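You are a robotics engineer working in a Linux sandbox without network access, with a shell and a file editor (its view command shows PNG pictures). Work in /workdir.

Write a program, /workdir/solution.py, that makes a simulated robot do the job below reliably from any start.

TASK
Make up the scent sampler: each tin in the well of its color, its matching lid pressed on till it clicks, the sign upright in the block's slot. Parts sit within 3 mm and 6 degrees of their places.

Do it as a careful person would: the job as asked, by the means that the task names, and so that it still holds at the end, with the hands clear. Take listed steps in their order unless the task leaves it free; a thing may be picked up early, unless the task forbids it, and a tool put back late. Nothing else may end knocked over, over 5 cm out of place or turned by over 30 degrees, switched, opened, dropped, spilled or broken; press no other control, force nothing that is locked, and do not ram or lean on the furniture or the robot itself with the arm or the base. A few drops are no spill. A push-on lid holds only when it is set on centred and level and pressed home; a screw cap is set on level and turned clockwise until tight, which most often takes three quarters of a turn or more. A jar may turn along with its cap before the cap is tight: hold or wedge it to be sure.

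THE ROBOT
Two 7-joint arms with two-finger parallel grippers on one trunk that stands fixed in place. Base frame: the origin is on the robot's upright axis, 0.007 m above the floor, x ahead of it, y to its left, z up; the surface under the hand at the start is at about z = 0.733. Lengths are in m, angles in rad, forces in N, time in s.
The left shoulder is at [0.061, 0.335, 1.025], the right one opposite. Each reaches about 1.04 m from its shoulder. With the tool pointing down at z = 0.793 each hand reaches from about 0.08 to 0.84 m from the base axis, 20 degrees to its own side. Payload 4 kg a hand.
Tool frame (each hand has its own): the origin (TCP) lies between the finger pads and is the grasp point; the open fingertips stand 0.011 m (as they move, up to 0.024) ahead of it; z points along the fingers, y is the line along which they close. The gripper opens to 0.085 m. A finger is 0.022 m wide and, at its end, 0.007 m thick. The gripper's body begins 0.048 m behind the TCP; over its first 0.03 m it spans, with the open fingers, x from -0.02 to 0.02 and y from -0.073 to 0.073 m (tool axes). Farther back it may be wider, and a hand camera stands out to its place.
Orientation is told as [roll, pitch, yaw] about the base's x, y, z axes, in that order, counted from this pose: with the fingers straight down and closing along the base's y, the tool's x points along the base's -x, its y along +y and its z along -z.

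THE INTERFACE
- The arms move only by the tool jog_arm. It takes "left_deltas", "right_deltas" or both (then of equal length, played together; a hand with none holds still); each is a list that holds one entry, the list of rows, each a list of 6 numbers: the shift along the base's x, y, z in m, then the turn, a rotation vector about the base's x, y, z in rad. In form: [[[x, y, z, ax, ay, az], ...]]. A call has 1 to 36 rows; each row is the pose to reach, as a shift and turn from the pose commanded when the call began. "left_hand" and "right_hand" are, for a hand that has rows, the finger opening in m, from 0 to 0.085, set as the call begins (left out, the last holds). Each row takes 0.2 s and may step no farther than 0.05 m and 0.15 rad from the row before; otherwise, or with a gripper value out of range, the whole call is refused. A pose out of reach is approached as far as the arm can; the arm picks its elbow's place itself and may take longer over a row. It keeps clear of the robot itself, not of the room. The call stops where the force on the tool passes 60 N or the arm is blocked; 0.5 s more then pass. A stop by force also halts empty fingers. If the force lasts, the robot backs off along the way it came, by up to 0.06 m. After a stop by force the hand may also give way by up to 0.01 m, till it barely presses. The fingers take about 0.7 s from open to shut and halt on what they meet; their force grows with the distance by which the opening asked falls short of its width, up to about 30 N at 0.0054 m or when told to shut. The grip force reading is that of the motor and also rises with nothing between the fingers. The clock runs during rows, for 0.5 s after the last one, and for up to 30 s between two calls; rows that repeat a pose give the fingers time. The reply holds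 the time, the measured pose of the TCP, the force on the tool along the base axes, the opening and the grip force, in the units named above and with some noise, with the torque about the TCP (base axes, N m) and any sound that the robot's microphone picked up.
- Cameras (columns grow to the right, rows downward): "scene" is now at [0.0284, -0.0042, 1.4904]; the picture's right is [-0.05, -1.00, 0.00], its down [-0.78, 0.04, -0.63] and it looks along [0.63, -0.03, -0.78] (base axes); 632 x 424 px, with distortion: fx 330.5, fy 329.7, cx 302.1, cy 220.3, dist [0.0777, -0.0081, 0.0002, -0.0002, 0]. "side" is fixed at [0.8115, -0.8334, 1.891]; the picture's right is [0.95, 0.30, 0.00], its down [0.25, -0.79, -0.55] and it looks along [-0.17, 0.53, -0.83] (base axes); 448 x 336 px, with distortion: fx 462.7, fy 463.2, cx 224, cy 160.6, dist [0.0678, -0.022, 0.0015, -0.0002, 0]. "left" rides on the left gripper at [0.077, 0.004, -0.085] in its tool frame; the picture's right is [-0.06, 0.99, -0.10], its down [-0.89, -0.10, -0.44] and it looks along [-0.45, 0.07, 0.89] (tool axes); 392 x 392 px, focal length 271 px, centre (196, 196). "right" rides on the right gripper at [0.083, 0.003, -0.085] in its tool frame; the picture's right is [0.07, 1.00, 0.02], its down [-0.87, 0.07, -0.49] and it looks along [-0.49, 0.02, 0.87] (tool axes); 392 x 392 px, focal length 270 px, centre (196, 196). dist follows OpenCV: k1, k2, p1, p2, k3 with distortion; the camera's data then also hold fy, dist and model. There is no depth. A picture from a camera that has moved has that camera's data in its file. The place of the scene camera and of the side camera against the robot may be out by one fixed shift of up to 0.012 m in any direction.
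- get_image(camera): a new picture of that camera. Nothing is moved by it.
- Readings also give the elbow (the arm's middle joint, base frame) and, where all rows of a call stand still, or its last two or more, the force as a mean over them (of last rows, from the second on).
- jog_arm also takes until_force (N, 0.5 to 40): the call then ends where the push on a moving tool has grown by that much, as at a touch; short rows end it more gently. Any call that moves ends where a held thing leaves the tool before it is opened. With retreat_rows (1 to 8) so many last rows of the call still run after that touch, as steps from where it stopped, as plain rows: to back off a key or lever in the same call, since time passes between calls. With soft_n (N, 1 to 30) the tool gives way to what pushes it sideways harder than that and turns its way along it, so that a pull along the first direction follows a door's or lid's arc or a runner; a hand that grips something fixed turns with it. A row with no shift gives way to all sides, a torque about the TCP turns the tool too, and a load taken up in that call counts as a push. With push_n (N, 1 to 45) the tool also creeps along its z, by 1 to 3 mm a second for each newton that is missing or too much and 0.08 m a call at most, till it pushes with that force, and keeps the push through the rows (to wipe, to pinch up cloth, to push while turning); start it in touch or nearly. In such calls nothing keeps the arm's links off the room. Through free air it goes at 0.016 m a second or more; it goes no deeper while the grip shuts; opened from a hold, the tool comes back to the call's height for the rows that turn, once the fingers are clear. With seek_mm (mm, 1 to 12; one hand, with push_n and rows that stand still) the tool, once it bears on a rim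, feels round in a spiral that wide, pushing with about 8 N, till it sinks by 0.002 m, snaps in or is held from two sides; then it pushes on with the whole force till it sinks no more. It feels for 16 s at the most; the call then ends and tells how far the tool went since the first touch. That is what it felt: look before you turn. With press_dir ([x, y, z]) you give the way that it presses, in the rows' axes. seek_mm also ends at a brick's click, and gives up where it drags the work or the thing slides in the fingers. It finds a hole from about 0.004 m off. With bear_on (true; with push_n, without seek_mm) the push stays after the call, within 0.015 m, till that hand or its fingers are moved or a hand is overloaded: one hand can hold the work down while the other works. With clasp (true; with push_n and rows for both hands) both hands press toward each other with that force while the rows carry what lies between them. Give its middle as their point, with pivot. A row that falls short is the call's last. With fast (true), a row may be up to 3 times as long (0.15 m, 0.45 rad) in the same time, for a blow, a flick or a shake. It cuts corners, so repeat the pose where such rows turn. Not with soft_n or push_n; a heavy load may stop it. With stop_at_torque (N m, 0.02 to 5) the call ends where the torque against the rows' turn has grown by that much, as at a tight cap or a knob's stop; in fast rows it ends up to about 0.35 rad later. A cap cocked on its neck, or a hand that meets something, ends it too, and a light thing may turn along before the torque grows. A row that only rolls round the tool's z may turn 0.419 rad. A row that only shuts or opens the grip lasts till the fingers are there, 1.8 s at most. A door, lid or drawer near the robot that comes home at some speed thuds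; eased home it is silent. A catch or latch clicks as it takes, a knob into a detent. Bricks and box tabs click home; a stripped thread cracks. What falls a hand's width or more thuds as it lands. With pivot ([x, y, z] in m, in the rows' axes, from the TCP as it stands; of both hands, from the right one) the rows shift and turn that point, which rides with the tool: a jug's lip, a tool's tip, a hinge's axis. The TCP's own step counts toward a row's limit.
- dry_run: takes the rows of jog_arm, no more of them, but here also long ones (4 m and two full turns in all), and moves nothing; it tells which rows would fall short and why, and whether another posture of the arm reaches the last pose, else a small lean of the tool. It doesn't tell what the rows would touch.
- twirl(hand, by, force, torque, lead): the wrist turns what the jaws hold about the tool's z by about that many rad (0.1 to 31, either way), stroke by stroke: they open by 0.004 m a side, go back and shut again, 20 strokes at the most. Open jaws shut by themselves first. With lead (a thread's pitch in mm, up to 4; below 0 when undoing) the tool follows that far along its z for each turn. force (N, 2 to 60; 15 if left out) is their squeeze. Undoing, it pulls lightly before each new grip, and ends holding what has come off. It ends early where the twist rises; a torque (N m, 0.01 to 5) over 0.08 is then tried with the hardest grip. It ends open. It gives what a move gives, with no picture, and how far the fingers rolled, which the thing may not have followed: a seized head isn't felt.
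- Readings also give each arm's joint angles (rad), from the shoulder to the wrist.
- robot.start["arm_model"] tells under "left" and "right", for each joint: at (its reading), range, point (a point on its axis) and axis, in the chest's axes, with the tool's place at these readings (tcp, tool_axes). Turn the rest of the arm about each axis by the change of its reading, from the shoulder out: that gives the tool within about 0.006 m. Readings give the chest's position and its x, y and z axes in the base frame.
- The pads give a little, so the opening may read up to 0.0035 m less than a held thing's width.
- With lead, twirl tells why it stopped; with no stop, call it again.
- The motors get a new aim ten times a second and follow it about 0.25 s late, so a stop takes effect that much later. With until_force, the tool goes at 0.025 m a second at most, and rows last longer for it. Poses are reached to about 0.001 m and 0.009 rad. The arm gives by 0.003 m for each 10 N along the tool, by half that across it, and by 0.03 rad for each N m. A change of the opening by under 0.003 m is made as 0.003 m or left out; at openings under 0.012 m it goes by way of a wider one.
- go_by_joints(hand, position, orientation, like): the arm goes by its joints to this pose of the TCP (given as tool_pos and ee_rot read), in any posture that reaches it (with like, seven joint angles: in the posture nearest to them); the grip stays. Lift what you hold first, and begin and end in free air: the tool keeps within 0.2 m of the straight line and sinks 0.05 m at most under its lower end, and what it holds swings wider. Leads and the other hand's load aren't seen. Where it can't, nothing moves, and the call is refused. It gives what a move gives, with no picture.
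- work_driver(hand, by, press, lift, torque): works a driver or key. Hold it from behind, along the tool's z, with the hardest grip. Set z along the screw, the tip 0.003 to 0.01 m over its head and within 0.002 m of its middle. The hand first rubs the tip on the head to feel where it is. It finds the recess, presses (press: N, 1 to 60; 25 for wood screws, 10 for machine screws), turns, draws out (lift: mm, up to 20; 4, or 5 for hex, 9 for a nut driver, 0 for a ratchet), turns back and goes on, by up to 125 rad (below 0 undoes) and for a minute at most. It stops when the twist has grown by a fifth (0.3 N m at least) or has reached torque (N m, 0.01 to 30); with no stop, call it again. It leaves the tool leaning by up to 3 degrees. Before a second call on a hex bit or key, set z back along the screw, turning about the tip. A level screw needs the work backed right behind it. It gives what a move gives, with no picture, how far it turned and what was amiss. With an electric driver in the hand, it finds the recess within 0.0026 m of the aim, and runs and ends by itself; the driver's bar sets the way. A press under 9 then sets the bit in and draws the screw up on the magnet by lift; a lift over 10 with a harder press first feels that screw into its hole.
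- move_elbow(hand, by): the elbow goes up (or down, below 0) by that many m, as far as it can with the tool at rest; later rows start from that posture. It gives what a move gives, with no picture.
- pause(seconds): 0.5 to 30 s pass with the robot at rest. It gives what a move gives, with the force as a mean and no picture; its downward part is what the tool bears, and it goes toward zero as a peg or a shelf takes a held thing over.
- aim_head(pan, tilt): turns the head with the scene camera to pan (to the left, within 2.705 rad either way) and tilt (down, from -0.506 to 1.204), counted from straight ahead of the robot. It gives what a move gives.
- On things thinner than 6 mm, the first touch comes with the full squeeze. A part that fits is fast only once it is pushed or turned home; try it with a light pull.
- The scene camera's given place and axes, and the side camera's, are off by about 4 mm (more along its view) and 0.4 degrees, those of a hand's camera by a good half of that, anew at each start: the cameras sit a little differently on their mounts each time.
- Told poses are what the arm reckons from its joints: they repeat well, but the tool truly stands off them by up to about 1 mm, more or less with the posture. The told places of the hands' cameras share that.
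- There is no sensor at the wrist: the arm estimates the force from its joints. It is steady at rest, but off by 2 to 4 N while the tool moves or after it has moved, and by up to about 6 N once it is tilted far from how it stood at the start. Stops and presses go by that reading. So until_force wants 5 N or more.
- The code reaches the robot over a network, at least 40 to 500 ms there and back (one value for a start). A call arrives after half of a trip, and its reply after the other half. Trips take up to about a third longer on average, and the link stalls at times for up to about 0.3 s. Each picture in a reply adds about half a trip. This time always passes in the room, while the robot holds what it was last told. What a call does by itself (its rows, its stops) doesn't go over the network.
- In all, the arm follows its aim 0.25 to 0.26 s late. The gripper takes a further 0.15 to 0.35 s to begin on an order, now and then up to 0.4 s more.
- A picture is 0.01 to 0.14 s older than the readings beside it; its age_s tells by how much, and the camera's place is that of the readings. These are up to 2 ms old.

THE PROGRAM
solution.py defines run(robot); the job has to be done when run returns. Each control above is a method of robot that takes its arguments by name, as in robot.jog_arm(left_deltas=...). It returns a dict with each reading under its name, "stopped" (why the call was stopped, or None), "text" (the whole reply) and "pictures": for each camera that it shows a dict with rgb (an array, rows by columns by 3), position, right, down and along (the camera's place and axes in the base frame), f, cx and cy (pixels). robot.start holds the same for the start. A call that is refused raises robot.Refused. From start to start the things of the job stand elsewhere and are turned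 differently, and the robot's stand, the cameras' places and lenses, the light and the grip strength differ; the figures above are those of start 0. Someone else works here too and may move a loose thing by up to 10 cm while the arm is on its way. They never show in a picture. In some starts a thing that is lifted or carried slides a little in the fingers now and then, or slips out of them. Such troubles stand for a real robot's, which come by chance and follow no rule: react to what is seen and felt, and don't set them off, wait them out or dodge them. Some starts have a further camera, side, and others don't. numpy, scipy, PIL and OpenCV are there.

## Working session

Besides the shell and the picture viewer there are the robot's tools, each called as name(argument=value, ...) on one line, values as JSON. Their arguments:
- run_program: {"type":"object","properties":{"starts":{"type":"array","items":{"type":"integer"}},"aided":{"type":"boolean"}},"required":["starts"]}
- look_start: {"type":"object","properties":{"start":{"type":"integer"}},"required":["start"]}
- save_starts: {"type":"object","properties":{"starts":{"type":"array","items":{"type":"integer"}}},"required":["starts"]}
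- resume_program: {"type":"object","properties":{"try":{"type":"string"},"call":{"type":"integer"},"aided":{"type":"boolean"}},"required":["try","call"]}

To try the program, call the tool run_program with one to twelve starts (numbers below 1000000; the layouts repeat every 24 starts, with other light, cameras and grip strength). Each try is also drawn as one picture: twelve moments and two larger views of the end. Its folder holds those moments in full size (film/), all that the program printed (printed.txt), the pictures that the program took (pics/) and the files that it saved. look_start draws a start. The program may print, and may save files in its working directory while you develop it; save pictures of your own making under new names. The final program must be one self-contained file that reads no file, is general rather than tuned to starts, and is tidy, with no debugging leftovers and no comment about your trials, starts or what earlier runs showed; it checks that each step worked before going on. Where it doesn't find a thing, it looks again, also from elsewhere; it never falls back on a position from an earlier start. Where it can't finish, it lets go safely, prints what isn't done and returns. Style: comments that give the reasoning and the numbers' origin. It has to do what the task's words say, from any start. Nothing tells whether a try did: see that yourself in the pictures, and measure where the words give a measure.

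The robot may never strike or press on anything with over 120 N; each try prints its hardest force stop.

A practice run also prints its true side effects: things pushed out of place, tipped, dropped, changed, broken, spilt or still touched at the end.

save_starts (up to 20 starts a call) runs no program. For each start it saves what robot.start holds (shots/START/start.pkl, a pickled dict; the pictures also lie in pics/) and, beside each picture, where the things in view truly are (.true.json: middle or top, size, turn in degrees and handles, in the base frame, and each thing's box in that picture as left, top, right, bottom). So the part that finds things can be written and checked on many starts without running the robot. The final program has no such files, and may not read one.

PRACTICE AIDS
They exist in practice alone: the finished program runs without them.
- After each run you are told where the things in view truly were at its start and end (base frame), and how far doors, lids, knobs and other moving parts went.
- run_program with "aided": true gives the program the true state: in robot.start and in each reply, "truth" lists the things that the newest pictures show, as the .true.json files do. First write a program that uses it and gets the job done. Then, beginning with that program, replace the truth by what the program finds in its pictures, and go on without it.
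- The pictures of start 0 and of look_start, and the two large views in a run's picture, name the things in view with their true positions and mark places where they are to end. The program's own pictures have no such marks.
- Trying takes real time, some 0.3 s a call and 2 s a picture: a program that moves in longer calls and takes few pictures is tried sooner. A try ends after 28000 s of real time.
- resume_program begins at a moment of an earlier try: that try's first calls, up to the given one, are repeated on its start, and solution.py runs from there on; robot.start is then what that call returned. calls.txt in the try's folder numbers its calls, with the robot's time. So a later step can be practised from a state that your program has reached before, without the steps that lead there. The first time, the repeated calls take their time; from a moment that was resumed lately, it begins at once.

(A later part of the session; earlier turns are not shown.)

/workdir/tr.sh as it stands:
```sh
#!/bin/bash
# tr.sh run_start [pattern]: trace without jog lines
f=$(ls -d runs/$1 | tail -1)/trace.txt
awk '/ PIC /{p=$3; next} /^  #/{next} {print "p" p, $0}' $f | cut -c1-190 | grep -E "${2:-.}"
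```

View /workdir/tmp/z.png

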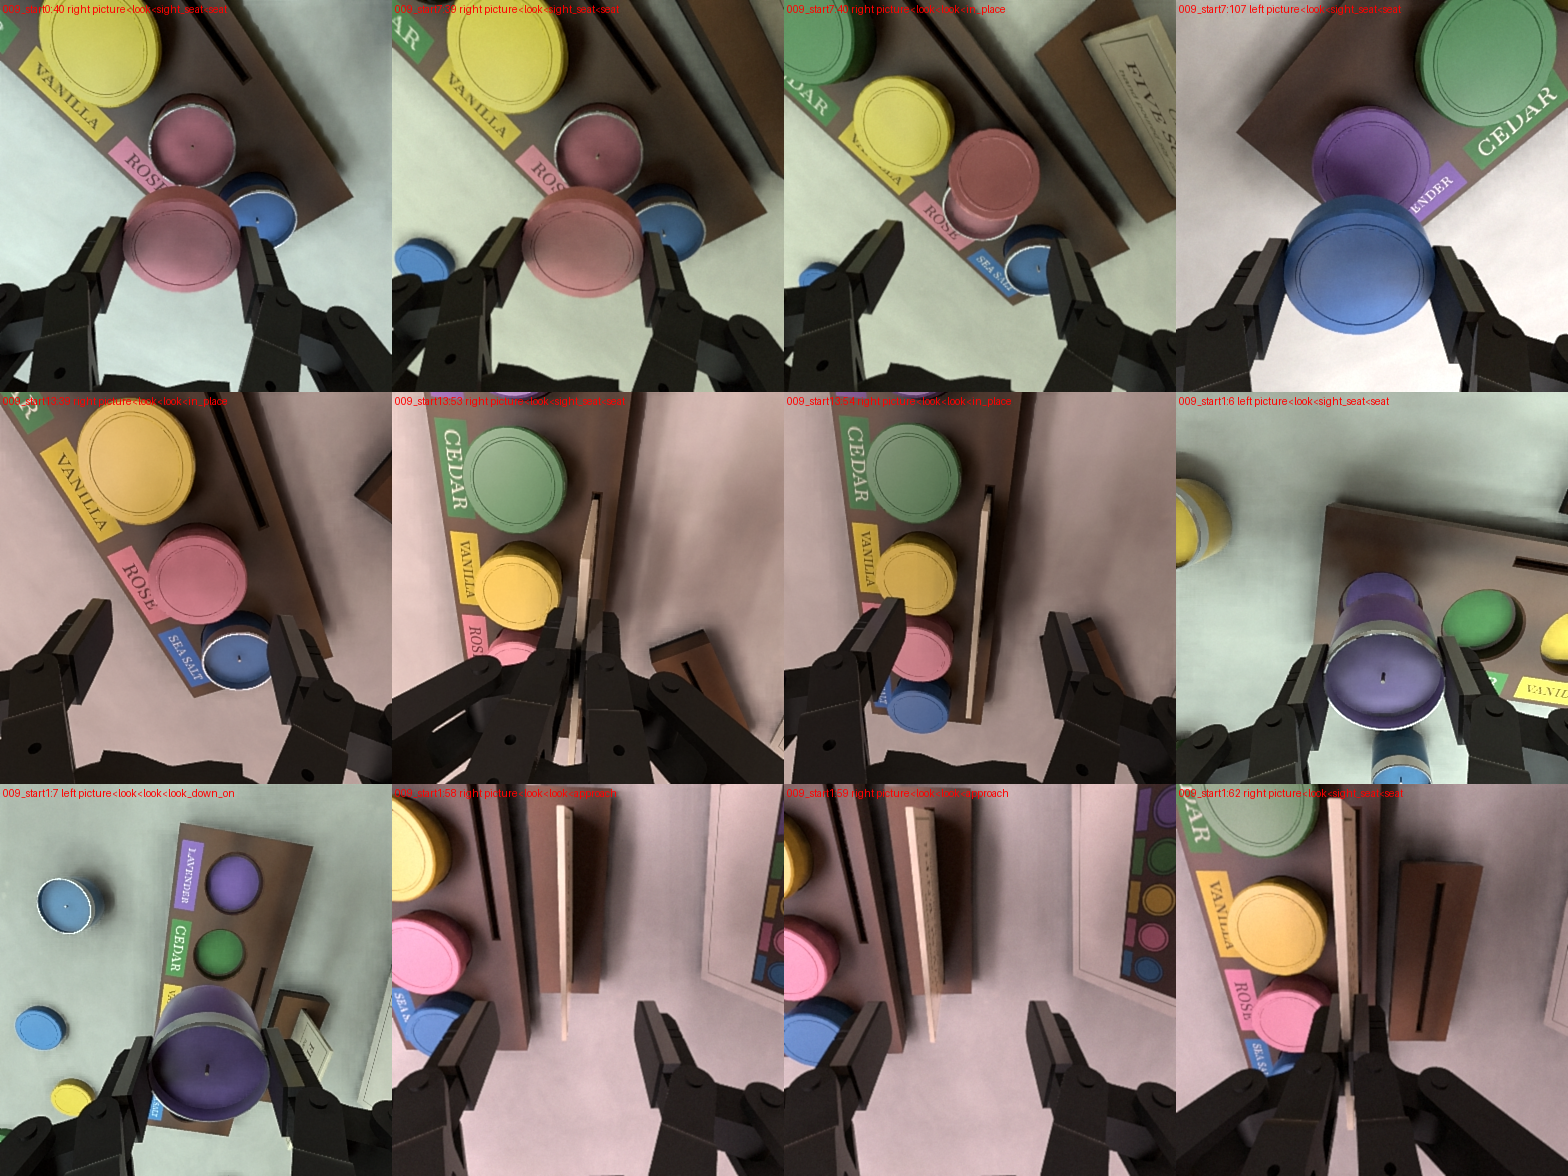

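run_program(starts=[26,27,28,29,32,34,39,40], aided=true)

```text
start 26: the program ran to its end; ended at 439 s after 266 calls; force stops 0; side effects: none; picture: runs/010_start26/film.png
truly, at the start (base frame, m): sampler block middle [0.457, -0.035, 0.747], turned 9.0 degrees; purple tin candle middle [0.586, 0.237, 0.752], turned 27.0 degrees; green tin candle middle [0.794, 0.219, 0.752], turned -40.0 degrees; yellow tin candle middle [0.662, 0.078, 0.752], turned -85.0 degrees; pink tin candle middle [0.466, -0.143, 0.752], turned 112.0 degrees; blue tin candle middle [0.362, 0.134, 0.752], turned 141.0 degrees; sampler sign middle [0.71, -0.129, 0.785], turned 75.0 degrees; purple tin lid middle [0.689, -0.307, 0.739], turned -166.0 degrees; green tin lid middle [0.514, -0.287, 0.739], turned 132.0 degrees; yellow tin lid middle [0.569, -0.186, 0.739], turned -29.0 degrees; pink tin lid middle [0.386, -0.358, 0.739], turned -48.0 degrees; blue tin lid middle [0.554, -0.384, 0.739], turned -28.0 degrees; sign rest middle [0.71, -0.129, 0.744], turned -105.0 degrees
truly, at the end (base frame, m): sampler block middle [0.457, -0.035, 0.747], turned 9.0 degrees; purple tin candle middle [0.318, -0.059, 0.767], turned -9.0 degrees; green tin candle middle [0.794, 0.219, 0.752], turned -40.0 degrees; yellow tin candle middle [0.662, 0.078, 0.752], turned -85.0 degrees; pink tin candle middle [0.466, -0.142, 0.752], turned 112.0 degrees; blue tin candle middle [0.362, 0.134, 0.752], turned 141.0 degrees; sampler sign middle [0.71, -0.129, 0.785], turned 75.0 degrees; purple tin lid middle [0.689, -0.309, 0.739], turned -168.0 degrees; green tin lid middle [0.514, -0.287, 0.739], turned 132.0 degrees; yellow tin lid middle [0.569, -0.186, 0.739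], turned -29.0 degrees; pink tin lid middle [0.386, -0.358, 0.739], turned -48.0 degrees; blue tin lid middle [0.554, -0.384, 0.739], turned -28.0 degrees
Trouble: the left camera doesn't show the fingers clearly
Trouble: the left camera doesn't show the fingers clearly
Trouble: the left camera doesn't show the fingers clearly
Trouble: the left camera doesn't show the fingers clearly
Trouble: the left camera doesn't show the fingers clearly
Trouble: the left camera doesn't show the fingers clearly
Trouble: the left camera doesn't show the fingers clearly
Trouble: the right arm fell short
Trouble: the right arm fell short
Trouble: the left camera doesn't show the fingers clearly
Trouble: the left camera doesn't show the fingers clearly
Trouble: the right arm fell short
Trouble: the right arm fell short
Trouble: the right arm fell short
Trouble: the left camera doesn't show the fingers clearly
Trouble: the right arm fell short
Trouble: the right arm fell short
Trouble: the right arm fell short
Trouble: the left camera doesn't show the fingers clearly
Trouble: the left camera doesn't show the fingers clearly
Trouble: the right arm fell short
Trouble: the right arm fell short
Trouble: the left camera doesn't show the fingers clearly
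Trouble: the left camera doesn't show the fingers clearly
Trouble: the right arm fell short
Trouble: the right arm fell short
Trouble: the left camera doesn't show the fingers clearly
Trouble: the left camera doesn't show the fingers clearly
Trouble: the right arm fell short
Trouble: the right arm fell short
Trouble: the right arm fell short
Trouble: the right arm fell short
Trouble: the right arm fell short
Trouble: the left camera doesn't show the fingers clearly
Trouble: the left camera doesn't show the fingers clearly
Trouble: the right arm fell short
Trouble: the right arm fell short
Trouble: the right arm fell short
Trouble: the left camera doesn't show the fingers clearly
Trouble: the left camera doesn't show the fingers clearly
Trouble: the right arm fell short
Not in place: the green tin, the yellow tin, the pink tin, the blue tin, the purple lid, the green lid, the yellow lid, the pink lid, the blue lid, the sign

start 27: the program ran to its end; ended at 782 s after 480 calls; force stops 0; side effects: none; picture: runs/010_start27/film.png
truly, at the start (base frame, m): sampler block middle [0.7, -0.072, 0.763], turned -89.0 degrees; purple tin candle middle [0.612, 0.228, 0.768], turned 59.0 degrees; green tin candle middle [0.516, 0.12, 0.768], turned -49.0 degrees; yellow tin candle middle [0.547, 0.012, 0.768], turned -59.0 degrees; pink tin candle middle [0.486, 0.311, 0.768], turned 92.0 degrees; blue tin candle middle [0.799, 0.044, 0.768], turned -155.0 degrees; sampler sign middle [0.807, -0.102, 0.8], turned 90.0 degrees; purple tin lid middle [0.688, -0.482, 0.756], turned -59.0 degrees; green tin lid middle [0.435, -0.223, 0.756], turned -112.0 degrees; yellow tin lid middle [0.519, -0.13, 0.756], turned 62.0 degrees; pink tin lid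 middle [0.713, -0.377, 0.756], turned 108.0 degrees; blue tin lid middle [0.516, -0.317, 0.756], turned -131.0 degrees
truly, at the end (base frame, m): sampler block middle [0.7, -0.072, 0.763], turned -89.0 degrees; purple tin candle middle [0.696, 0.066, 0.783], turned 60.0 degrees; green tin candle middle [0.698, -0.002, 0.783], turned -153.0 degrees; yellow tin candle middle [0.699, -0.072, 0.783], turned -101.0 degrees; pink tin candle middle [0.7, -0.14, 0.783], turned 35.0 degrees; blue tin candle middle [0.701, -0.21, 0.783], turned -63.0 degrees; sampler sign middle [0.745, -0.072, 0.809], turned 91.0 degrees; purple tin lid middle [0.696, 0.066, 0.799], turned -87.0 degrees; green tin lid middle [0.698, -0.002, 0.799], turned -172.0 degrees; yellow tin lid middle [0.699, -0.072, 0.799], turned 20.0 degrees; pink tin lid middle [0.7, -0.14, 0.799], turned 59.0 degrees; blue tin lid middle [0.701, -0.21, 0.799], turned -128.0 degrees
Trouble: the yellow lid doesn't go into its place
Trouble: the yellow lid doesn't go into its place
Trouble: the pink lid doesn't go into its place
Trouble: the blue lid doesn't go into its place
The sampler is made up.

start 28: the program ran to its end; ended at 1357 s after 733 calls; force stops 0; side effects: none; picture: runs/010_start28/film.png
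truly, at the start (base frame, m): sampler block middle [0.62, -0.101, 0.757], turned -106.0 degrees; purple tin candle middle [0.502, -0.121, 0.762], turned -75.0 degrees; green tin candle middle [0.444, 0.314, 0.762], turned -37.0 degrees; yellow tin candle middle [0.542, 0.277, 0.762], turned 56.0 degrees; pink tin candle middle [0.629, 0.207, 0.762], turned 152.0 degrees; blue tin candle middle [0.401, 0.13, 0.762], turned -130.0 degrees; sampler sign middle [0.764, -0.175, 0.793], turned 79.0 degrees; purple tin lid middle [0.786, -0.417, 0.75], turned 89.0 degrees; green tin lid middle [0.486, -0.2, 0.75], turned -142.0 degrees; yellow tin lid middle [0.486, -0.353, 0.75], turned -158.0 degrees; pink tin lid middle [0.617, -0.328, 0.75], turned 20.0 degrees; blue tin lid middle [0.33, -0.063, 0.75], turned -150.0 degrees
truly, at the end (base frame, m): sampler block middle [0.62, -0.1, 0.757], turned -106.0 degrees; purple tin candle middle [0.656, 0.029, 0.776], turned -47.0 degrees; green tin candle middle [0.637, -0.036, 0.776], turned -5.0 degrees; yellow tin candle middle [0.618, -0.1, 0.776], turned 56.0 degrees; pink tin candle middle [0.601, -0.164, 0.784], turned 121.0 degrees; blue tin candle middle [0.582, -0.229, 0.776], turned -101.0 degrees; sampler sign middle [0.663, -0.113, 0.807], turned 74.0 degrees; purple tin lid middle [0.656, 0.029, 0.791], turned 105.0 degrees; green tin lid middle [0.637, -0.036, 0.791], turned -117.0 degrees; yellow tin lid middle [0.618, -0.1, 0.791], turned -160.0 degrees; pink tin lid middle [0.607, -0.165, 0.799], turned 12.0 degrees; blue tin lid middle [0.582, -0.229, 0.791], turned -12.0 degrees
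Trouble: the block can't be made out
Trouble: the block is nowhere to be seen
Trouble: the block is nowhere to be seen
Trouble: the pink tin is no longer in its well
Trouble: the pink lid doesn't sit right
Trouble: the pink lid is not in the fingers
Trouble: the pink lid doesn't stay put
Trouble: the pink lid doesn't stay put
Trouble: the pink lid doesn't stay put
Trouble: the block is nowhere to be seen
Trouble: the sign doesn't go into its place
Trouble: the sign doesn't sit right
Not in place: the pink lid

start 29: the program crashed; ended at 30 s after 11 calls; force stops 0; side effects: none; picture: runs/010_start29/film.png
truly, at the start (base frame, m): sampler block middle [0.665, 0.018, 0.754], turned -87.0 degrees; purple tin candle middle [0.49, 0.262, 0.759], turned -165.0 degrees; green tin candle middle [0.482, 0.333, 0.759], turned 141.0 degrees; yellow tin candle middle [0.509, 0.194, 0.759], turned 171.0 degrees; pink tin candle middle [0.766, 0.299, 0.759], turned -65.0 degrees; blue tin candle middle [0.455, 0.092, 0.759], turned -66.0 degrees; sampler sign middle [0.81, -0.034, 0.789], turned 99.0 degrees; purple tin lid middle [0.782, -0.225, 0.747], turned 66.0 degrees; green tin lid middle [0.438, -0.258, 0.747], turned -63.0 degrees; yellow tin lid middle [0.416, -0.044, 0.747], turned -66.0 degrees; pink tin lid middle [0.519, -0.04, 0.747], turned -39.0 degrees; blue tin lid middle [0.691, -0.369, 0.747], turned -151.0 degrees
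truly, at the end (base frame, m): sampler block middle [0.665, 0.018, 0.754], turned -87.0 degrees; purple tin candle middle [0.49, 0.262, 0.759], turned -165.0 degrees; green tin candle middle [0.482, 0.333, 0.759], turned 141.0 degrees; yellow tin candle middle [0.509, 0.194, 0.759], turned 171.0 degrees; pink tin candle middle [0.766, 0.299, 0.759], turned -65.0 degrees; blue tin candle middle [0.455, 0.092, 0.759], turned -66.0 degrees; sampler sign middle [0.81, -0.034, 0.789], turned 99.0 degrees; purple tin lid middle [0.782, -0.225, 0.747], turned 66.0 degrees; green tin lid middle [0.438, -0.258, 0.747], turned -63.0 degrees; yellow tin lid middle [0.416, -0.044, 0.747], turned -66.0 degrees; pink tin lid middle [0.519, -0.04, 0.747], turned -39.0 degrees; blue tin lid middle [0.691, -0.369, 0.747], turned -151.0 degrees; sign rest middle [0.81, -0.034, 0.751], turned -81.0 degrees; leaflet middle [0.98, 0.041, 0.874], turned -75.0 degrees
Trouble: the left camera doesn't show the fingers clearly
Traceback (most recent call last):
  File "solution.py", line 1387, in run
    try: _run(spy)
         ~~~~^^^^^
  File "solution.py", line 1345, in run
    undone = Job(robot).work()
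  File "solution.py", line 1327, in work
    if self.attempt(self.get_bearings):
       ~~~~~~~~~~~~^^^^^^^^^^^^^^^^^^^
  File "solution.py", line 1310, in attempt
    step(*arguments)
    ~~~~^^^^^^^^^^^^
  File "solution.py", line 1115, in get_bearings
    self.find(THE_BLOCK)
    ~~~~~~~~~^^^^^^^^^^^
  File "solution.py", line 1101, in find
    if bench.locate(self.look_down_on(bench.things[thing].p), thing):
                    ~~~~~~~~~~~~~~~~~^^^^^^^^^^^^^^^^^^^^^^^
  File "solution.py", line 1086, in look_down_on
    return self.look()
           ~~~~~~~~~^^
  File "solution.py", line 1080, in look
    return self.hand.hide_fingers(*self.hand.look())
                                   ~~~~~~~~~~~~~~^^
  File "solution.py", line 702, in look
    return View(picture, pose @ self.mount, self.white), pose
                         ~~~~~^~~~~~~~~~~~
  File "solution.py", line 75, in __matmul__
    return Pose(self(other.p), self.R @ other.R)
                     ^^^^^^^
AttributeError: 'NoneType' object has no attribute 'p'

start 32: the program ran to its end; ended at 543 s after 278 calls; force stops 0; side effects: none; picture: runs/010_start32/film.png
truly, at the start (base frame, m): sampler block middle [0.665, -0.034, 0.757], turned -89.0 degrees; purple tin candle middle [0.472, 0.268, 0.762], turned -152.0 degrees; green tin candle middle [0.465, 0.021, 0.762], turned 117.0 degrees; yellow tin candle middle [0.531, 0.071, 0.762], turned 166.0 degrees; pink tin candle middle [0.732, 0.295, 0.762], turned -78.0 degrees; blue tin candle middle [0.517, 0.189, 0.762], turned -142.0 degrees; sampler sign middle [0.787, -0.144, 0.794], turned 82.0 degrees; purple tin lid middle [0.474, -0.158, 0.75], turned -120.0 degrees; green tin lid middle [0.781, -0.421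, 0.75], turned -130.0 degrees; yellow tin lid middle [0.655, -0.366, 0.75], turned 98.0 degrees; pink tin lid middle [0.942, -0.221, 0.75], turned 1.0 degrees; blue tin lid middle [0.53, -0.32, 0.75], turned -80.0 degrees
truly, at the end (base frame, m): sampler block middle [0.665, -0.034, 0.757], turned -89.0 degrees; purple tin candle middle [0.661, 0.104, 0.777], turned -150.0 degrees; green tin candle middle [0.662, 0.035, 0.777], turned 74.0 degrees; yellow tin candle middle [0.662, -0.034, 0.777], turned 169.0 degrees; pink tin candle middle [0.665, -0.103, 0.777], turned -92.0 degrees; blue tin candle middle [0.667, -0.172, 0.777], turned 174.0 degrees; sampler sign middle [0.71, -0.033, 0.803], turned 91.0 degrees; purple tin lid middle [0.661, 0.104, 0.792], turned -165.0 degrees; green tin lid middle [0.662, 0.035, 0.792], turned -83.0 degrees; yellow tin lid middle [0.662, -0.034, 0.792], turned 100.0 degrees; pink tin lid middle [0.665, -0.103, 0.792], turned -88.0 degrees; blue tin lid middle [0.667, -0.172, 0.792], turned -79.0 degrees
The sampler is made up.

start 34: the program ran to its end; ended at 723 s after 478 calls; force stops 0; side effects: none; picture: runs/010_start34/film.png
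truly, at the start (base frame, m): sampler block middle [0.662, 0.073, 0.762], turned -90.0 degrees; purple tin candle middle [0.759, 0.397, 0.768], turned 125.0 degrees; green tin candle middle [0.524, 0.329, 0.768], turned 8.0 degrees; yellow tin candle middle [0.451, 0.194, 0.768], turned -140.0 degrees; pink tin candle middle [0.489, -0.081, 0.768], turned 53.0 degrees; blue tin candle middle [0.547, 0.223, 0.768], turned -126.0 degrees; sampler sign middle [0.782, 0.032, 0.8], turned 85.0 degrees; purple tin lid middle [0.636, -0.23, 0.755], turned -109.0 degrees; green tin lid middle [0.876, -0.142, 0.755], turned 33.0 degrees; yellow tin lid middle [0.518, 0.083, 0.755], turned -24.0 degrees; pink tin lid middle [0.73, -0.239, 0.755], turned 77.0 degrees; blue tin lid middle [0.622, -0.357, 0.755], turned 147.0 degrees
truly, at the end (base frame, m): sampler block middle [0.662, 0.074, 0.762], turned -90.0 degrees; purple tin candle middle [0.662, 0.213, 0.783], turned 124.0 degrees; green tin candle middle [0.661, 0.144, 0.783], turned 8.0 degrees; yellow tin candle middle [0.661, 0.073, 0.783], turned -141.0 degrees; pink tin candle middle [0.661, 0.004, 0.783], turned 54.0 degrees; blue tin candle middle [0.66, -0.066, 0.783], turned 114.0 degrees; sampler sign middle [0.708, 0.074, 0.808], turned 89.0 degrees; purple tin lid middle [0.662, 0.213, 0.798], turned -110.0 degrees; green tin lid middle [0.661, 0.144, 0.798], turned 109.0 degrees; yellow tin lid middle [0.661, 0.073, 0.798], turned 21.0 degrees; pink tin lid middle [0.661, 0.004, 0.798], turned 78.0 degrees; blue tin lid middle [0.66, -0.066, 0.798], turned 146.0 degrees
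Trouble: the blue lid doesn't go into its place
Trouble: the blue lid doesn't go into its place
Trouble: the blue lid doesn't go into its place
Trouble: the blue lid doesn't go into its place
The sampler is made up.

start 39: the program ran to its end; ended at 461 s after 242 calls; force stops 0; side effects: none; picture: runs/010_start39/film.png
truly, at the start (base frame, m): sampler block middle [0.667, -0.116, 0.763], turned -102.0 degrees; purple tin candle middle [0.507, 0.14, 0.768], turned 56.0 degrees; green tin candle middle [0.679, 0.161, 0.768], turned 89.0 degrees; yellow tin candle middle [0.476, -0.1, 0.768], turned 124.0 degrees; pink tin candle middle [0.433, 0.046, 0.768], turned 27.0 degrees; blue tin candle middle [0.792, -0.164, 0.768], turned 2.0 degrees; sampler sign middle [0.795, -0.304, 0.799], turned 102.0 degrees; purple tin lid middle [0.587, -0.526, 0.756], turned 24.0 degrees; green tin lid middle [0.657, -0.453, 0.756], turned 149.0 degrees; yellow tin lid middle [0.76, -0.481, 0.756], turned -52.0 degrees; pink tin lid middle [0.468, -0.411, 0.756], turned -89.0 degrees; blue tin lid middle [0.544, -0.184, 0.756], turned 20.0 degrees; sign rest middle [0.795, -0.304, 0.76], turned -78.0 degrees
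truly, at the end (base frame, m): sampler block middle [0.667, -0.116, 0.763], turned -102.0 degrees; purple tin candle middle [0.694, 0.016, 0.783], turned 59.0 degrees; green tin candle middle [0.68, -0.05, 0.783], turned 31.0 degrees; yellow tin candle middle [0.666, -0.116, 0.783], turned 156.0 degrees; pink tin candle middle [0.652, -0.182, 0.783], turned 29.0 degrees; blue tin candle middle [0.637, -0.247, 0.783], turned 35.0 degrees; sampler sign middle [0.711, -0.125, 0.808], turned 78.0 degrees; purple tin lid middle [0.694, 0.016, 0.798], turned 22.0 degrees; green tin lid middle [0.68, -0.05, 0.798], turned 153.0 degrees; yellow tin lid middle [0.666, -0.116, 0.798], turned -51.0 degrees; pink tin lid middle [0.652, -0.182, 0.798], turned -87.0 degrees; blue tin lid middle [0.637, -0.247, 0.798], turned 8.0 degrees
The sampler is made up.

start 40: the program ran to its end; ended at 489 s after 282 calls; force stops 0; side effects: none; picture: runs/010_start40/film.png
truly, at the start (base frame, m): sampler block middle [0.674, -0.049, 0.757], turned -71.0 degrees; purple tin candle middle [0.604, 0.237, 0.762], turned -14.0 degrees; green tin candle middle [0.701, 0.217, 0.762], turned -146.0 degrees; yellow tin candle middle [0.764, 0.16, 0.762], turned 33.0 degrees; pink tin candle middle [0.516, 0.157, 0.762], turned 65.0 degrees; blue tin candle middle [0.362, 0.046, 0.762], turned 58.0 degrees; sampler sign middle [0.825, -0.156, 0.792], turned 92.0 degrees; purple tin lid middle [0.657, -0.265, 0.751], turned 85.0 degrees; green tin lid middle [0.489, -0.426, 0.751], turned 16.0 degrees; yellow tin lid middle [0.555, -0.062, 0.751], turned 17.0 degrees; pink tin lid middle [0.411, -0.234, 0.751], turned 0.0 degrees; blue tin lid middle [0.762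, -0.322, 0.751], turned 8.0 degrees; sign rest middle [0.825, -0.156, 0.755], turned -88.0 degrees
truly, at the end (base frame, m): sampler block middle [0.674, -0.049, 0.757], turned -71.0 degrees; purple tin candle middle [0.633, 0.071, 0.776], turned -10.0 degrees; green tin candle middle [0.652, 0.01, 0.776], turned -172.0 degrees; yellow tin candle middle [0.672, -0.05, 0.776], turned -8.0 degrees; pink tin candle middle [0.693, -0.109, 0.776], turned 43.0 degrees; blue tin candle middle [0.713, -0.169, 0.776], turned 63.0 degrees; sampler sign middle [0.713, -0.036, 0.799], turned 109.0 degrees; purple tin lid middle [0.633, 0.071, 0.79], turned 88.0 degrees; green tin lid middle [0.652, 0.01, 0.79], turned 20.0 degrees; yellow tin lid middle [0.672, -0.05, 0.79], turned 21.0 degrees; pink tin lid middle [0.693, -0.109, 0.79], turned 3.0 degrees; blue tin lid middle [0.713, -0.169, 0.79], turned 11.0 degrees
Trouble: the pink tin doesn't sit right
Trouble: the sign doesn't sit right
Trouble: the sign doesn't sit right
The sampler is made up.
```

```bash
cd /workdir && ./tr.sh 010_start26 'PADS|PLAN' | head -14; grep -B2 -m2 'fell short' runs/010_start26/trace.txt | cut -c1-520; ./tr.sh 010_start29 PADS; ./tr.sh 010_start27 'yellow lid|yellow tin' | head -30;  ./tr.sh 010_start34 'blue lid|blue tin' | head -20
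```

```text
p1 PADS right [-1.22, 0.85, -2.522] 0.958
p2 PLAN the purple tin left 0.68 [0.0, -0.0, 180.0] [0.0, -0.0, 174.0] True
p3 PADS left [1.542, -1.902, 2.939] 0.583
p3 PLAN the purple tin left 0.88 [0.0, -0.0, 180.0] [0.0, -0.0, 174.0] True
p4 PADS left [1.749, -1.775, 2.654] 0.575
p4 PLAN the purple tin left 2.38 [0.0, -0.0, 180.0] [0.0, -0.0, 174.0] True
p5 PADS left [1.73, -1.784, 2.674] 0.583
p5 PLAN the purple tin right 3.33 [0.0, 20.0, 180.0] [0.0, 20.0, 144.0] True
p6 PLAN the purple tin right 3.03 [0.0, 20.0, 180.0] [0.0, 20.0, 144.0] True
p9 PLAN the green tin left 1.46 [0.0, 5.0, 180.0] [0.0, 5.0, 174.0] True
p10 PADS left [1.541, -1.897, 2.938] 0.583
p10 PLAN the green tin left 1.66 [0.0, 5.0, 180.0] [0.0, 5.0, 174.0] True
p11 PADS left [1.593, -1.888, 2.855] 0.569
p11 PLAN the green tin left 3.16 [0.0, 5.0, 180.0] [0.0, 5.0, 174.0] True
  #63 l 105.0 11  [0.2792, 0.6201, 0.9534] [0.0, 0.003, 3.138] F [0.2, 1.3, -0.5] w 0.085 0.1 j [0.3, 1.9, 1.0]
  #64 r 109.6 22 {'right_hand': 0.0659} [0.6702, 0.0192, 0.8586] [0.002, 0.532, -2.739] F [0.1, 1.9, 0.0] w 0.066 0.1 j [1.6, 1.5, -1.1] right hand out of reach, approached as far as the arm can: row 17 (row 17: joint 1 at its end (1 is at the shoulder); short by 0.01 m and 0.0 rad)
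PRINT Trouble: the right arm fell short
--
PLAN the green tin right 7.4 [0.0, 40.0, -150.0] [0.0, 40.0, 180.0] False
  #66 r 112.9 6 {'right_hand': 0.0659} [0.671, 0.0175, 0.9035] [0.004, 0.534, -2.745] F [0.4, 0.6, -1.4] w 0.066 0.1 j [1.6, 1.4, -1.0] right hand out of reach, approached as far as the arm can: row 1 (row 1: joint 1 at its end (1 is at the shoulder); short by 0.042 m and 0.035 rad)
PRINT Trouble: the right arm fell short
p1 PADS left [0.713, -2.772, -0.142] 0.475
p11 PLAN the yellow tin right 0.73 [0.0, -0.0, 180.0] [0.0, -0.0, 136.0] True
p12 SEEN the yellow tin [-0.025, 1.411, 0.0] 0.0 ERR [0.0, 0.1, 0.5] tilt 0
p12 PLAN the yellow tin right 0.43 [0.0, -0.0, 180.0] [0.0, -0.0, 136.0] True
p13 SEEN the yellow tin [-0.062, 0.051, 0.0] 0.0 ERR [-0.0, 0.2, 0.5] tilt 0
p14 HELD the yellow tin [-0.601, -0.016, 0.128] 0.76 ERR [0.2, 0.3, -0.4] tilt 0
p14 SEAT the yellow tin [0.126, 0.306, -0.305]
p15 SITS the yellow tin [-1.101, -0.015, -1.017] 0.0 0.831
p15 TRUE the yellow tin ERR [-0.6, -0.5, 0.2] tilt 0
p31 PLAN the yellow lid right 0.28 [0.0, -0.0, -105.0] [0.0, -0.0, -104.0] True
p32 SEEN the yellow lid [-0.555, -0.686, 0.0] 0.0 ERR [-0.5, 0.3, 0.0] tilt 0
p32 PLAN the yellow lid right 0.28 [0.0, -0.0, -105.0] [0.0, -0.0, -104.0] True
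p33 SEEN the yellow lid [-0.028, -0.042, 0.0] 0.0 ERR [-0.5, 0.3, 0.0] tilt 0
p34 HELD the yellow lid [0.926, 0.028, 1.445] 0.758 ERR [-0.4, 0.3, 0.6] tilt 0
p34 SITS the yellow tin [-0.726, 0.321, -0.364] 0.0 0.636
p34 SEAT the yellow lid [2.959, -0.296, 11.447]
p35 HELD the yellow lid [-0.035, -0.017, 0.016] 0.733 ERR [-0.3, 0.6, 0.1] tilt 0
p35 SITS the yellow tin [-0.924, 0.733, 0.748] 0.0 0.709
p35 SEAT the yellow lid [2.95, 0.444, 10.674]
p36 HELD the yellow lid [0.011, 0.034, 0.024] 0.742 ERR [-0.1, 0.8, 0.7] tilt 0
p36 SITS the yellow tin [-0.741, 0.716, 0.783] 0.0 0.679
p36 SEAT the yellow lid [3.385, 0.939, 10.36]
p37 HELD the yellow lid [-0.004, -0.0, -0.005] 0.752 ERR [0.3, 0.3, 0.0] tilt 0
p37 SITS the yellow tin [-0.755, 0.814, 1.059] 0.0 0.627
p37 SEAT the yellow lid [3.431, 0.662, 10.121]
p38 HELD the yellow lid [-0.03, 0.009, 0.041] 0.742 ERR [-0.1, 0.8, 0.8] tilt 0
p38 SITS the yellow tin [-0.868, 0.85, 0.802] 0.0 0.712
p38 SEAT the yellow lid [3.452, 0.854, 10.392]
p39 HELD the yellow lid [-0.013, -0.012, 0.062] 0.694 ERR [0.3, 0.5, 0.7] tilt 0
p39 SITS the yellow tin [-0.916, 0.867, 1.034] 0.0 0.667
p39 SEAT the yellow lid [2.898, 0.541, 9.786]
p19 PLAN the blue tin left 1.06 [0.0, 5.0, -120.0] [0.0, 5.0, 90.0] True
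p20 SEEN the blue tin [1.582, 0.156, 0.0] 0.0 ERR [0.8, 0.1, -0.0] tilt 0
p20 PLAN the blue tin left 1.06 [0.0, 5.0, -120.0] [0.0, 5.0, 90.0] True
p21 SEEN the blue tin [-1.926, -0.441, -2.646] 1.487 ERR [-0.7, -0.6, -2.7] tilt 0
p21 PLAN the blue tin left 1.06 [-1.0, 4.0, -150.0] [0.0, 5.0, 90.0] True
p22 SEEN the blue tin [0.29, -0.507, -0.33] 0.928 ERR [-1.0, -0.6, -3.0] tilt 0
p23 HELD the blue tin [0.558, -0.221, 1.377] 0.849 ERR [0.6, 1.9, -0.9] tilt 1
p23 SEAT the blue tin [0.359, 0.078, -0.802]
p24 SITS the blue tin [0.698, 0.737, 0.801] 0.0 0.844
p24 TRUE the blue tin ERR [-0.1, 1.6, -0.4] tilt 0
p43 PLAN the blue lid right 0.28 [0.0, -0.0, -90.0] [0.0, -0.0, -90.0] True
p44 SEEN the blue lid [-0.209, -0.917, 0.0] 0.0 ERR [-0.7, 2.2, 0.5] tilt 0
p44 PLAN the blue lid right 0.28 [0.0, -0.0, -90.0] [0.0, -0.0, -90.0] True
p45 SEEN the blue lid [-0.104, -0.008, 0.0] 0.0 ERR [-0.8, 2.2, 0.5] tilt 0
p46 HELD the blue lid [1.52, -0.161, 0.353] 0.753 ERR [-1.6, 1.9, -0.1] tilt 0
p46 SITS the blue tin [0.454, 0.622, 0.25] 0.0 0.733
p46 SEAT the blue lid [4.134, 1.463, 10.671]
p47 HELD the blue lid [-0.059, 0.011, 0.073] 0.719 ERR [-1.5, 1.9, -0.8] tilt 0
p47 SITS the blue tin [0.256, 0.724, 0.283] 0.0 0.732
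p47 SEAT the blue lid [3.895, 1.169, 10.607]
```

```bash
cd /workdir && ./tr.sh 010_start40 'sign|REST|pink tin|PRINT'; ./tr.sh 010_start28 'sign|REST' | head -50; grep -h PADS runs/009*/trace.txt runs/010*/trace.txt | sort | uniq | awk '{print $2,$NF}' | tr '\n' ' '
```

```text
p15 PLAN the pink tin right 0.94 [0.0, -0.0, 180.0] [0.0, -0.0, 154.0] True
p16 SEEN the pink tin [-0.421, -2.054, -0.0] 0.0 ERR [0.6, -1.1, 0.6] tilt 0
p16 PLAN the pink tin right 0.64 [0.0, -0.0, 180.0] [0.0, -0.0, 154.0] True
p17 SEEN the pink tin [0.002, -0.059, 0.0] 0.0 ERR [0.6, -1.2, 0.6] tilt 0
p18 HELD the pink tin [0.145, -0.021, -0.232] 0.706 ERR [-0.4, -0.8, 0.3] tilt 0
p20 HELD the pink tin [-0.036, 0.004, 0.08] 0.706 ERR [0.2, -1.2, 0.2] tilt 0
p20 SEAT the pink tin [0.736, 0.066, -0.159]
p21 TRUE the pink tin ERR [-1.3, -1.1, -0.3] tilt 0
p21 PRINT Trouble: the pink tin doesn't sit right
p21 PLAN the pink tin right 1.79 [0.0, 0.0, 155.0] [0.0, -0.0, 155.0] True
p22 SEEN the pink tin [-19.096, 12.004, 10.569] 90.0 ERR [-6.4, -0.6, -7.4] tilt 0
p22 PLAN the pink tin right 15.28 [-17.0, -29.0, 147.0] [0.0, 60.0, -80.0] False
p23 SEEN the pink tin [16.429, -8.318, -12.303] 2.351 ERR [-2.8, 2.0, -2.2] tilt 0
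p23 PLAN the pink tin right 2.88 [0.0, -2.0, 120.0] [0.0, -0.0, 155.0] True
p24 SEEN the pink tin [1.48, -2.078, 1.691] 3.789 ERR [-0.7, -0.1, -0.6] tilt 0
p24 PLAN the pink tin right 2.28 [-0.0, -4.0, 150.0] [0.0, -0.0, 125.0] True
p25 SEEN the pink tin [-16.375, 14.736, 10.612] 90.0 ERR [-8.8, 0.4, -7.4] tilt 0
p25 PLAN the pink tin right 15.22 [-17.0, -29.0, 131.0] [0.0, 60.0, -80.0] False
p26 SEEN the pink tin [15.699, -11.776, -12.216] 2.336 ERR [-2.0, 2.9, -2.1] tilt 0
p26 PLAN the pink tin right 2.81 [-0.0, -2.0, 120.0] [0.0, -0.0, 125.0] True
p27 SEEN the pink tin [1.688, -1.889, 0.921] 3.392 ERR [-0.7, 0.6, -1.2] tilt 0
p28 HELD the pink tin [0.569, 0.12, -0.439] 0.723 ERR [-1.8, 1.7, -1.7] tilt 3
p28 SEAT the pink tin [-0.299, 0.656, -1.62]
p29 SITS the pink tin [0.494, 0.432, -0.185] 0.0 0.708
p29 TRUE the pink tin ERR [-1.1, -0.1, -0.0] tilt 0
p48 SITS the pink tin [1.023, 0.949, 1.743] 0.0 0.658
p53 PLAN the sign right 3.88 [9.0, 10.0, -88.0] [1.0, 10.0, -71.0] True
p54 REST [0.825, -0.157, 0.745] -1.543 0.948
p54 SEEN the sign [2.211, -3.291, 0.0] 0.0 ERR [0.2, -1.3, -0.2] tilt 0
p54 PLAN the sign right 3.76 [9.0, 10.0, -87.0] [1.0, 10.0, -71.0] True
p55 REST [0.825, -0.157, 0.745] -1.544 0.955
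p55 SEEN the sign [-0.146, 0.099, 0.0] 0.0 ERR [0.1, -1.2, -0.2] tilt 0
p56 HELD the sign [-0.059, -0.0, 0.0] 0.773 ERR [0.3, -1.4, -0.1] tilt 1
p56 SEAT the sign [0.352, 0.008, -0.012]
p57 TRUE the sign ERR [3.8, 0.8, 0.1] tilt 6
p57 PRINT Trouble: the sign doesn't sit right
p57 PLAN the sign left 1.12 [0.0, 10.0, 108.0] [0.0, 10.0, 108.0] True
p59 SITS the sign [-4.553, -0.0, 0.0] 0.32 0.393
p59 TRUE the sign ERR [-3.3, -0.7, 0.4] tilt 6
p59 PRINT Trouble: the sign doesn't sit right
p59 PLAN the sign left 1.2 [0.0, 10.0, 109.0] [0.0, 10.0, 109.0] True
p61 SITS the sign [0.489, 0.0, 0.0] 0.561 1.0
p61 TRUE the sign ERR [0.6, 0.1, 0.3] tilt 0
p61 PRINT The sampler is made up.
p185 PLAN the sign right 0.42 [1.0, -0.0, -100.0] [0.0, -0.0, -106.0] True
p186 REST [0.764, -0.176, 0.744] -1.754 0.646
p186 SEEN the sign [6.663, -1.213, 0.0] 0.0 ERR [-0.3, -1.2, 0.3] tilt 0
p186 PLAN the sign right 0.55 [2.0, -0.0, -101.0] [0.0, -0.0, -106.0] True
p187 REST [0.764, -0.176, 0.744] -1.755 0.657
p187 SEEN the sign [0.124, 0.349, 0.0] 0.0 ERR [-0.2, -0.9, 0.3] tilt 0
p188 HELD the sign [-3.071, -0.0, 0.0] 0.479 ERR [-0.7, -0.4, -1.4] tilt 0
p188 SEAT the sign [1.923, -2.779, 10.528]
p189 HELD the sign [0.013, 0.0, -0.0] 0.47 ERR [-0.7, -0.7, -1.2] tilt 0
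p189 SEAT the sign [1.582, -2.418, 10.829]
p190 HELD the sign [-0.002, 0.0, -0.0] 0.487 ERR [-0.3, -0.8, -1.3] tilt 0
p190 SEAT the sign [1.847, -2.391, 10.693]
p191 HELD the sign [-0.01, 0.0, -0.0] 0.474 ERR [-0.1, -0.2, -1.8] tilt 0
p191 SEAT the sign [1.865, -2.604, 10.18]
p192 HELD the sign [-0.005, 0.0, -0.0] 0.474 ERR [-0.1, -0.9, -2.0] tilt 0
p192 SEAT the sign [1.697, -2.955, 10.538]
p193 HELD the sign [0.0, 0.0, -0.0] 0.474 ERR [-0.3, -1.0, -1.9] tilt 0
p193 SEAT the sign [1.122, -2.639, 10.103]
p193 PRINT Trouble: the sign doesn't go into its place
p193 PLAN the sign right 0.83 [2.0, -1.0, -101.0] [0.0, -0.0, -106.0] True
p194 REST [0.765, -0.176, 0.744] 1.387 0.621
p194 SEEN the sign [0.348, 3.275, -12.156] 0.0 ERR [3.8, -2.4, -6.7] tilt 9
p194 PLAN the sign right 1.08 [2.0, 0.0, -101.0] [0.0, -0.0, -106.0] True
p195 REST [0.779, -0.179, 0.744] -1.77 0.572
p195 SEEN the sign [14.567, -2.851, 0.0] 0.0 ERR [18.4, -5.3, -6.7] tilt 9
p195 PLAN the sign right 1.52 [1.0, 10.0, -101.0] [0.0, 10.0, -106.0] True
p196 REST [0.771, -0.177, 0.744] 1.314 0.268
p196 SEEN the sign [-8.53, 2.296, 0.0] 0.0 ERR [9.9, -3.0, -6.7] tilt 9
p196 PLAN the sign right 1.21 [0.0, 10.0, -105.0] [0.0, 10.0, -106.0] True
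p197 REST [0.77, -0.177, 0.744] -1.788 0.467
p197 SEEN the sign [-0.371, -0.025, 0.0] 0.0 ERR [9.5, -3.0, -6.7] tilt 9
p198 HELD the sign [1.201, -0.0, -0.0] 0.265 ERR [-2.0, -5.4, -6.5] tilt 7
p198 SEAT the sign [2.785, -3.719, 2.407]
p199 SITS the sign [0.0, 0.0, 0.0] 0.0 0.0
p199 TRUE the sign ERR [4.4, -2.6, -6.4] tilt 9
p199 PRINT Trouble: the sign doesn't sit right
p199 PLAN the sign right 2.0 [0.0, -0.0, -106.0] [0.0, -0.0, -106.0] True
p201 SITS the sign [0.68, 0.0, 0.0] 0.259 0.604
p201 TRUE the sign ERR [-1.0, -0.5, -5.6] tilt 6
left 0.985 left 0.875 left 0.971 left 0.892 left 0.972 left 0.948 left 1.0 left 0.941 left 0.475 left 0.8 left 0.974 left 0.577 left 0.577 left 0.577 left 0.577 left 0.569 left 0.577 left 0.577 left 0.583 left 0.583 left 0.569 left 0.577 left 0.569 left 0.569 left 0.569 left 0.569 left 0.569 left 0.569 left 0.569 left 0.583 left 0.575 right 0.987 right 0.77 right 0.828 right 0.958 right 0.825 right 1.0 right 0.958 right 0.95 right 0.84 right 0.765 right 1.0 
```

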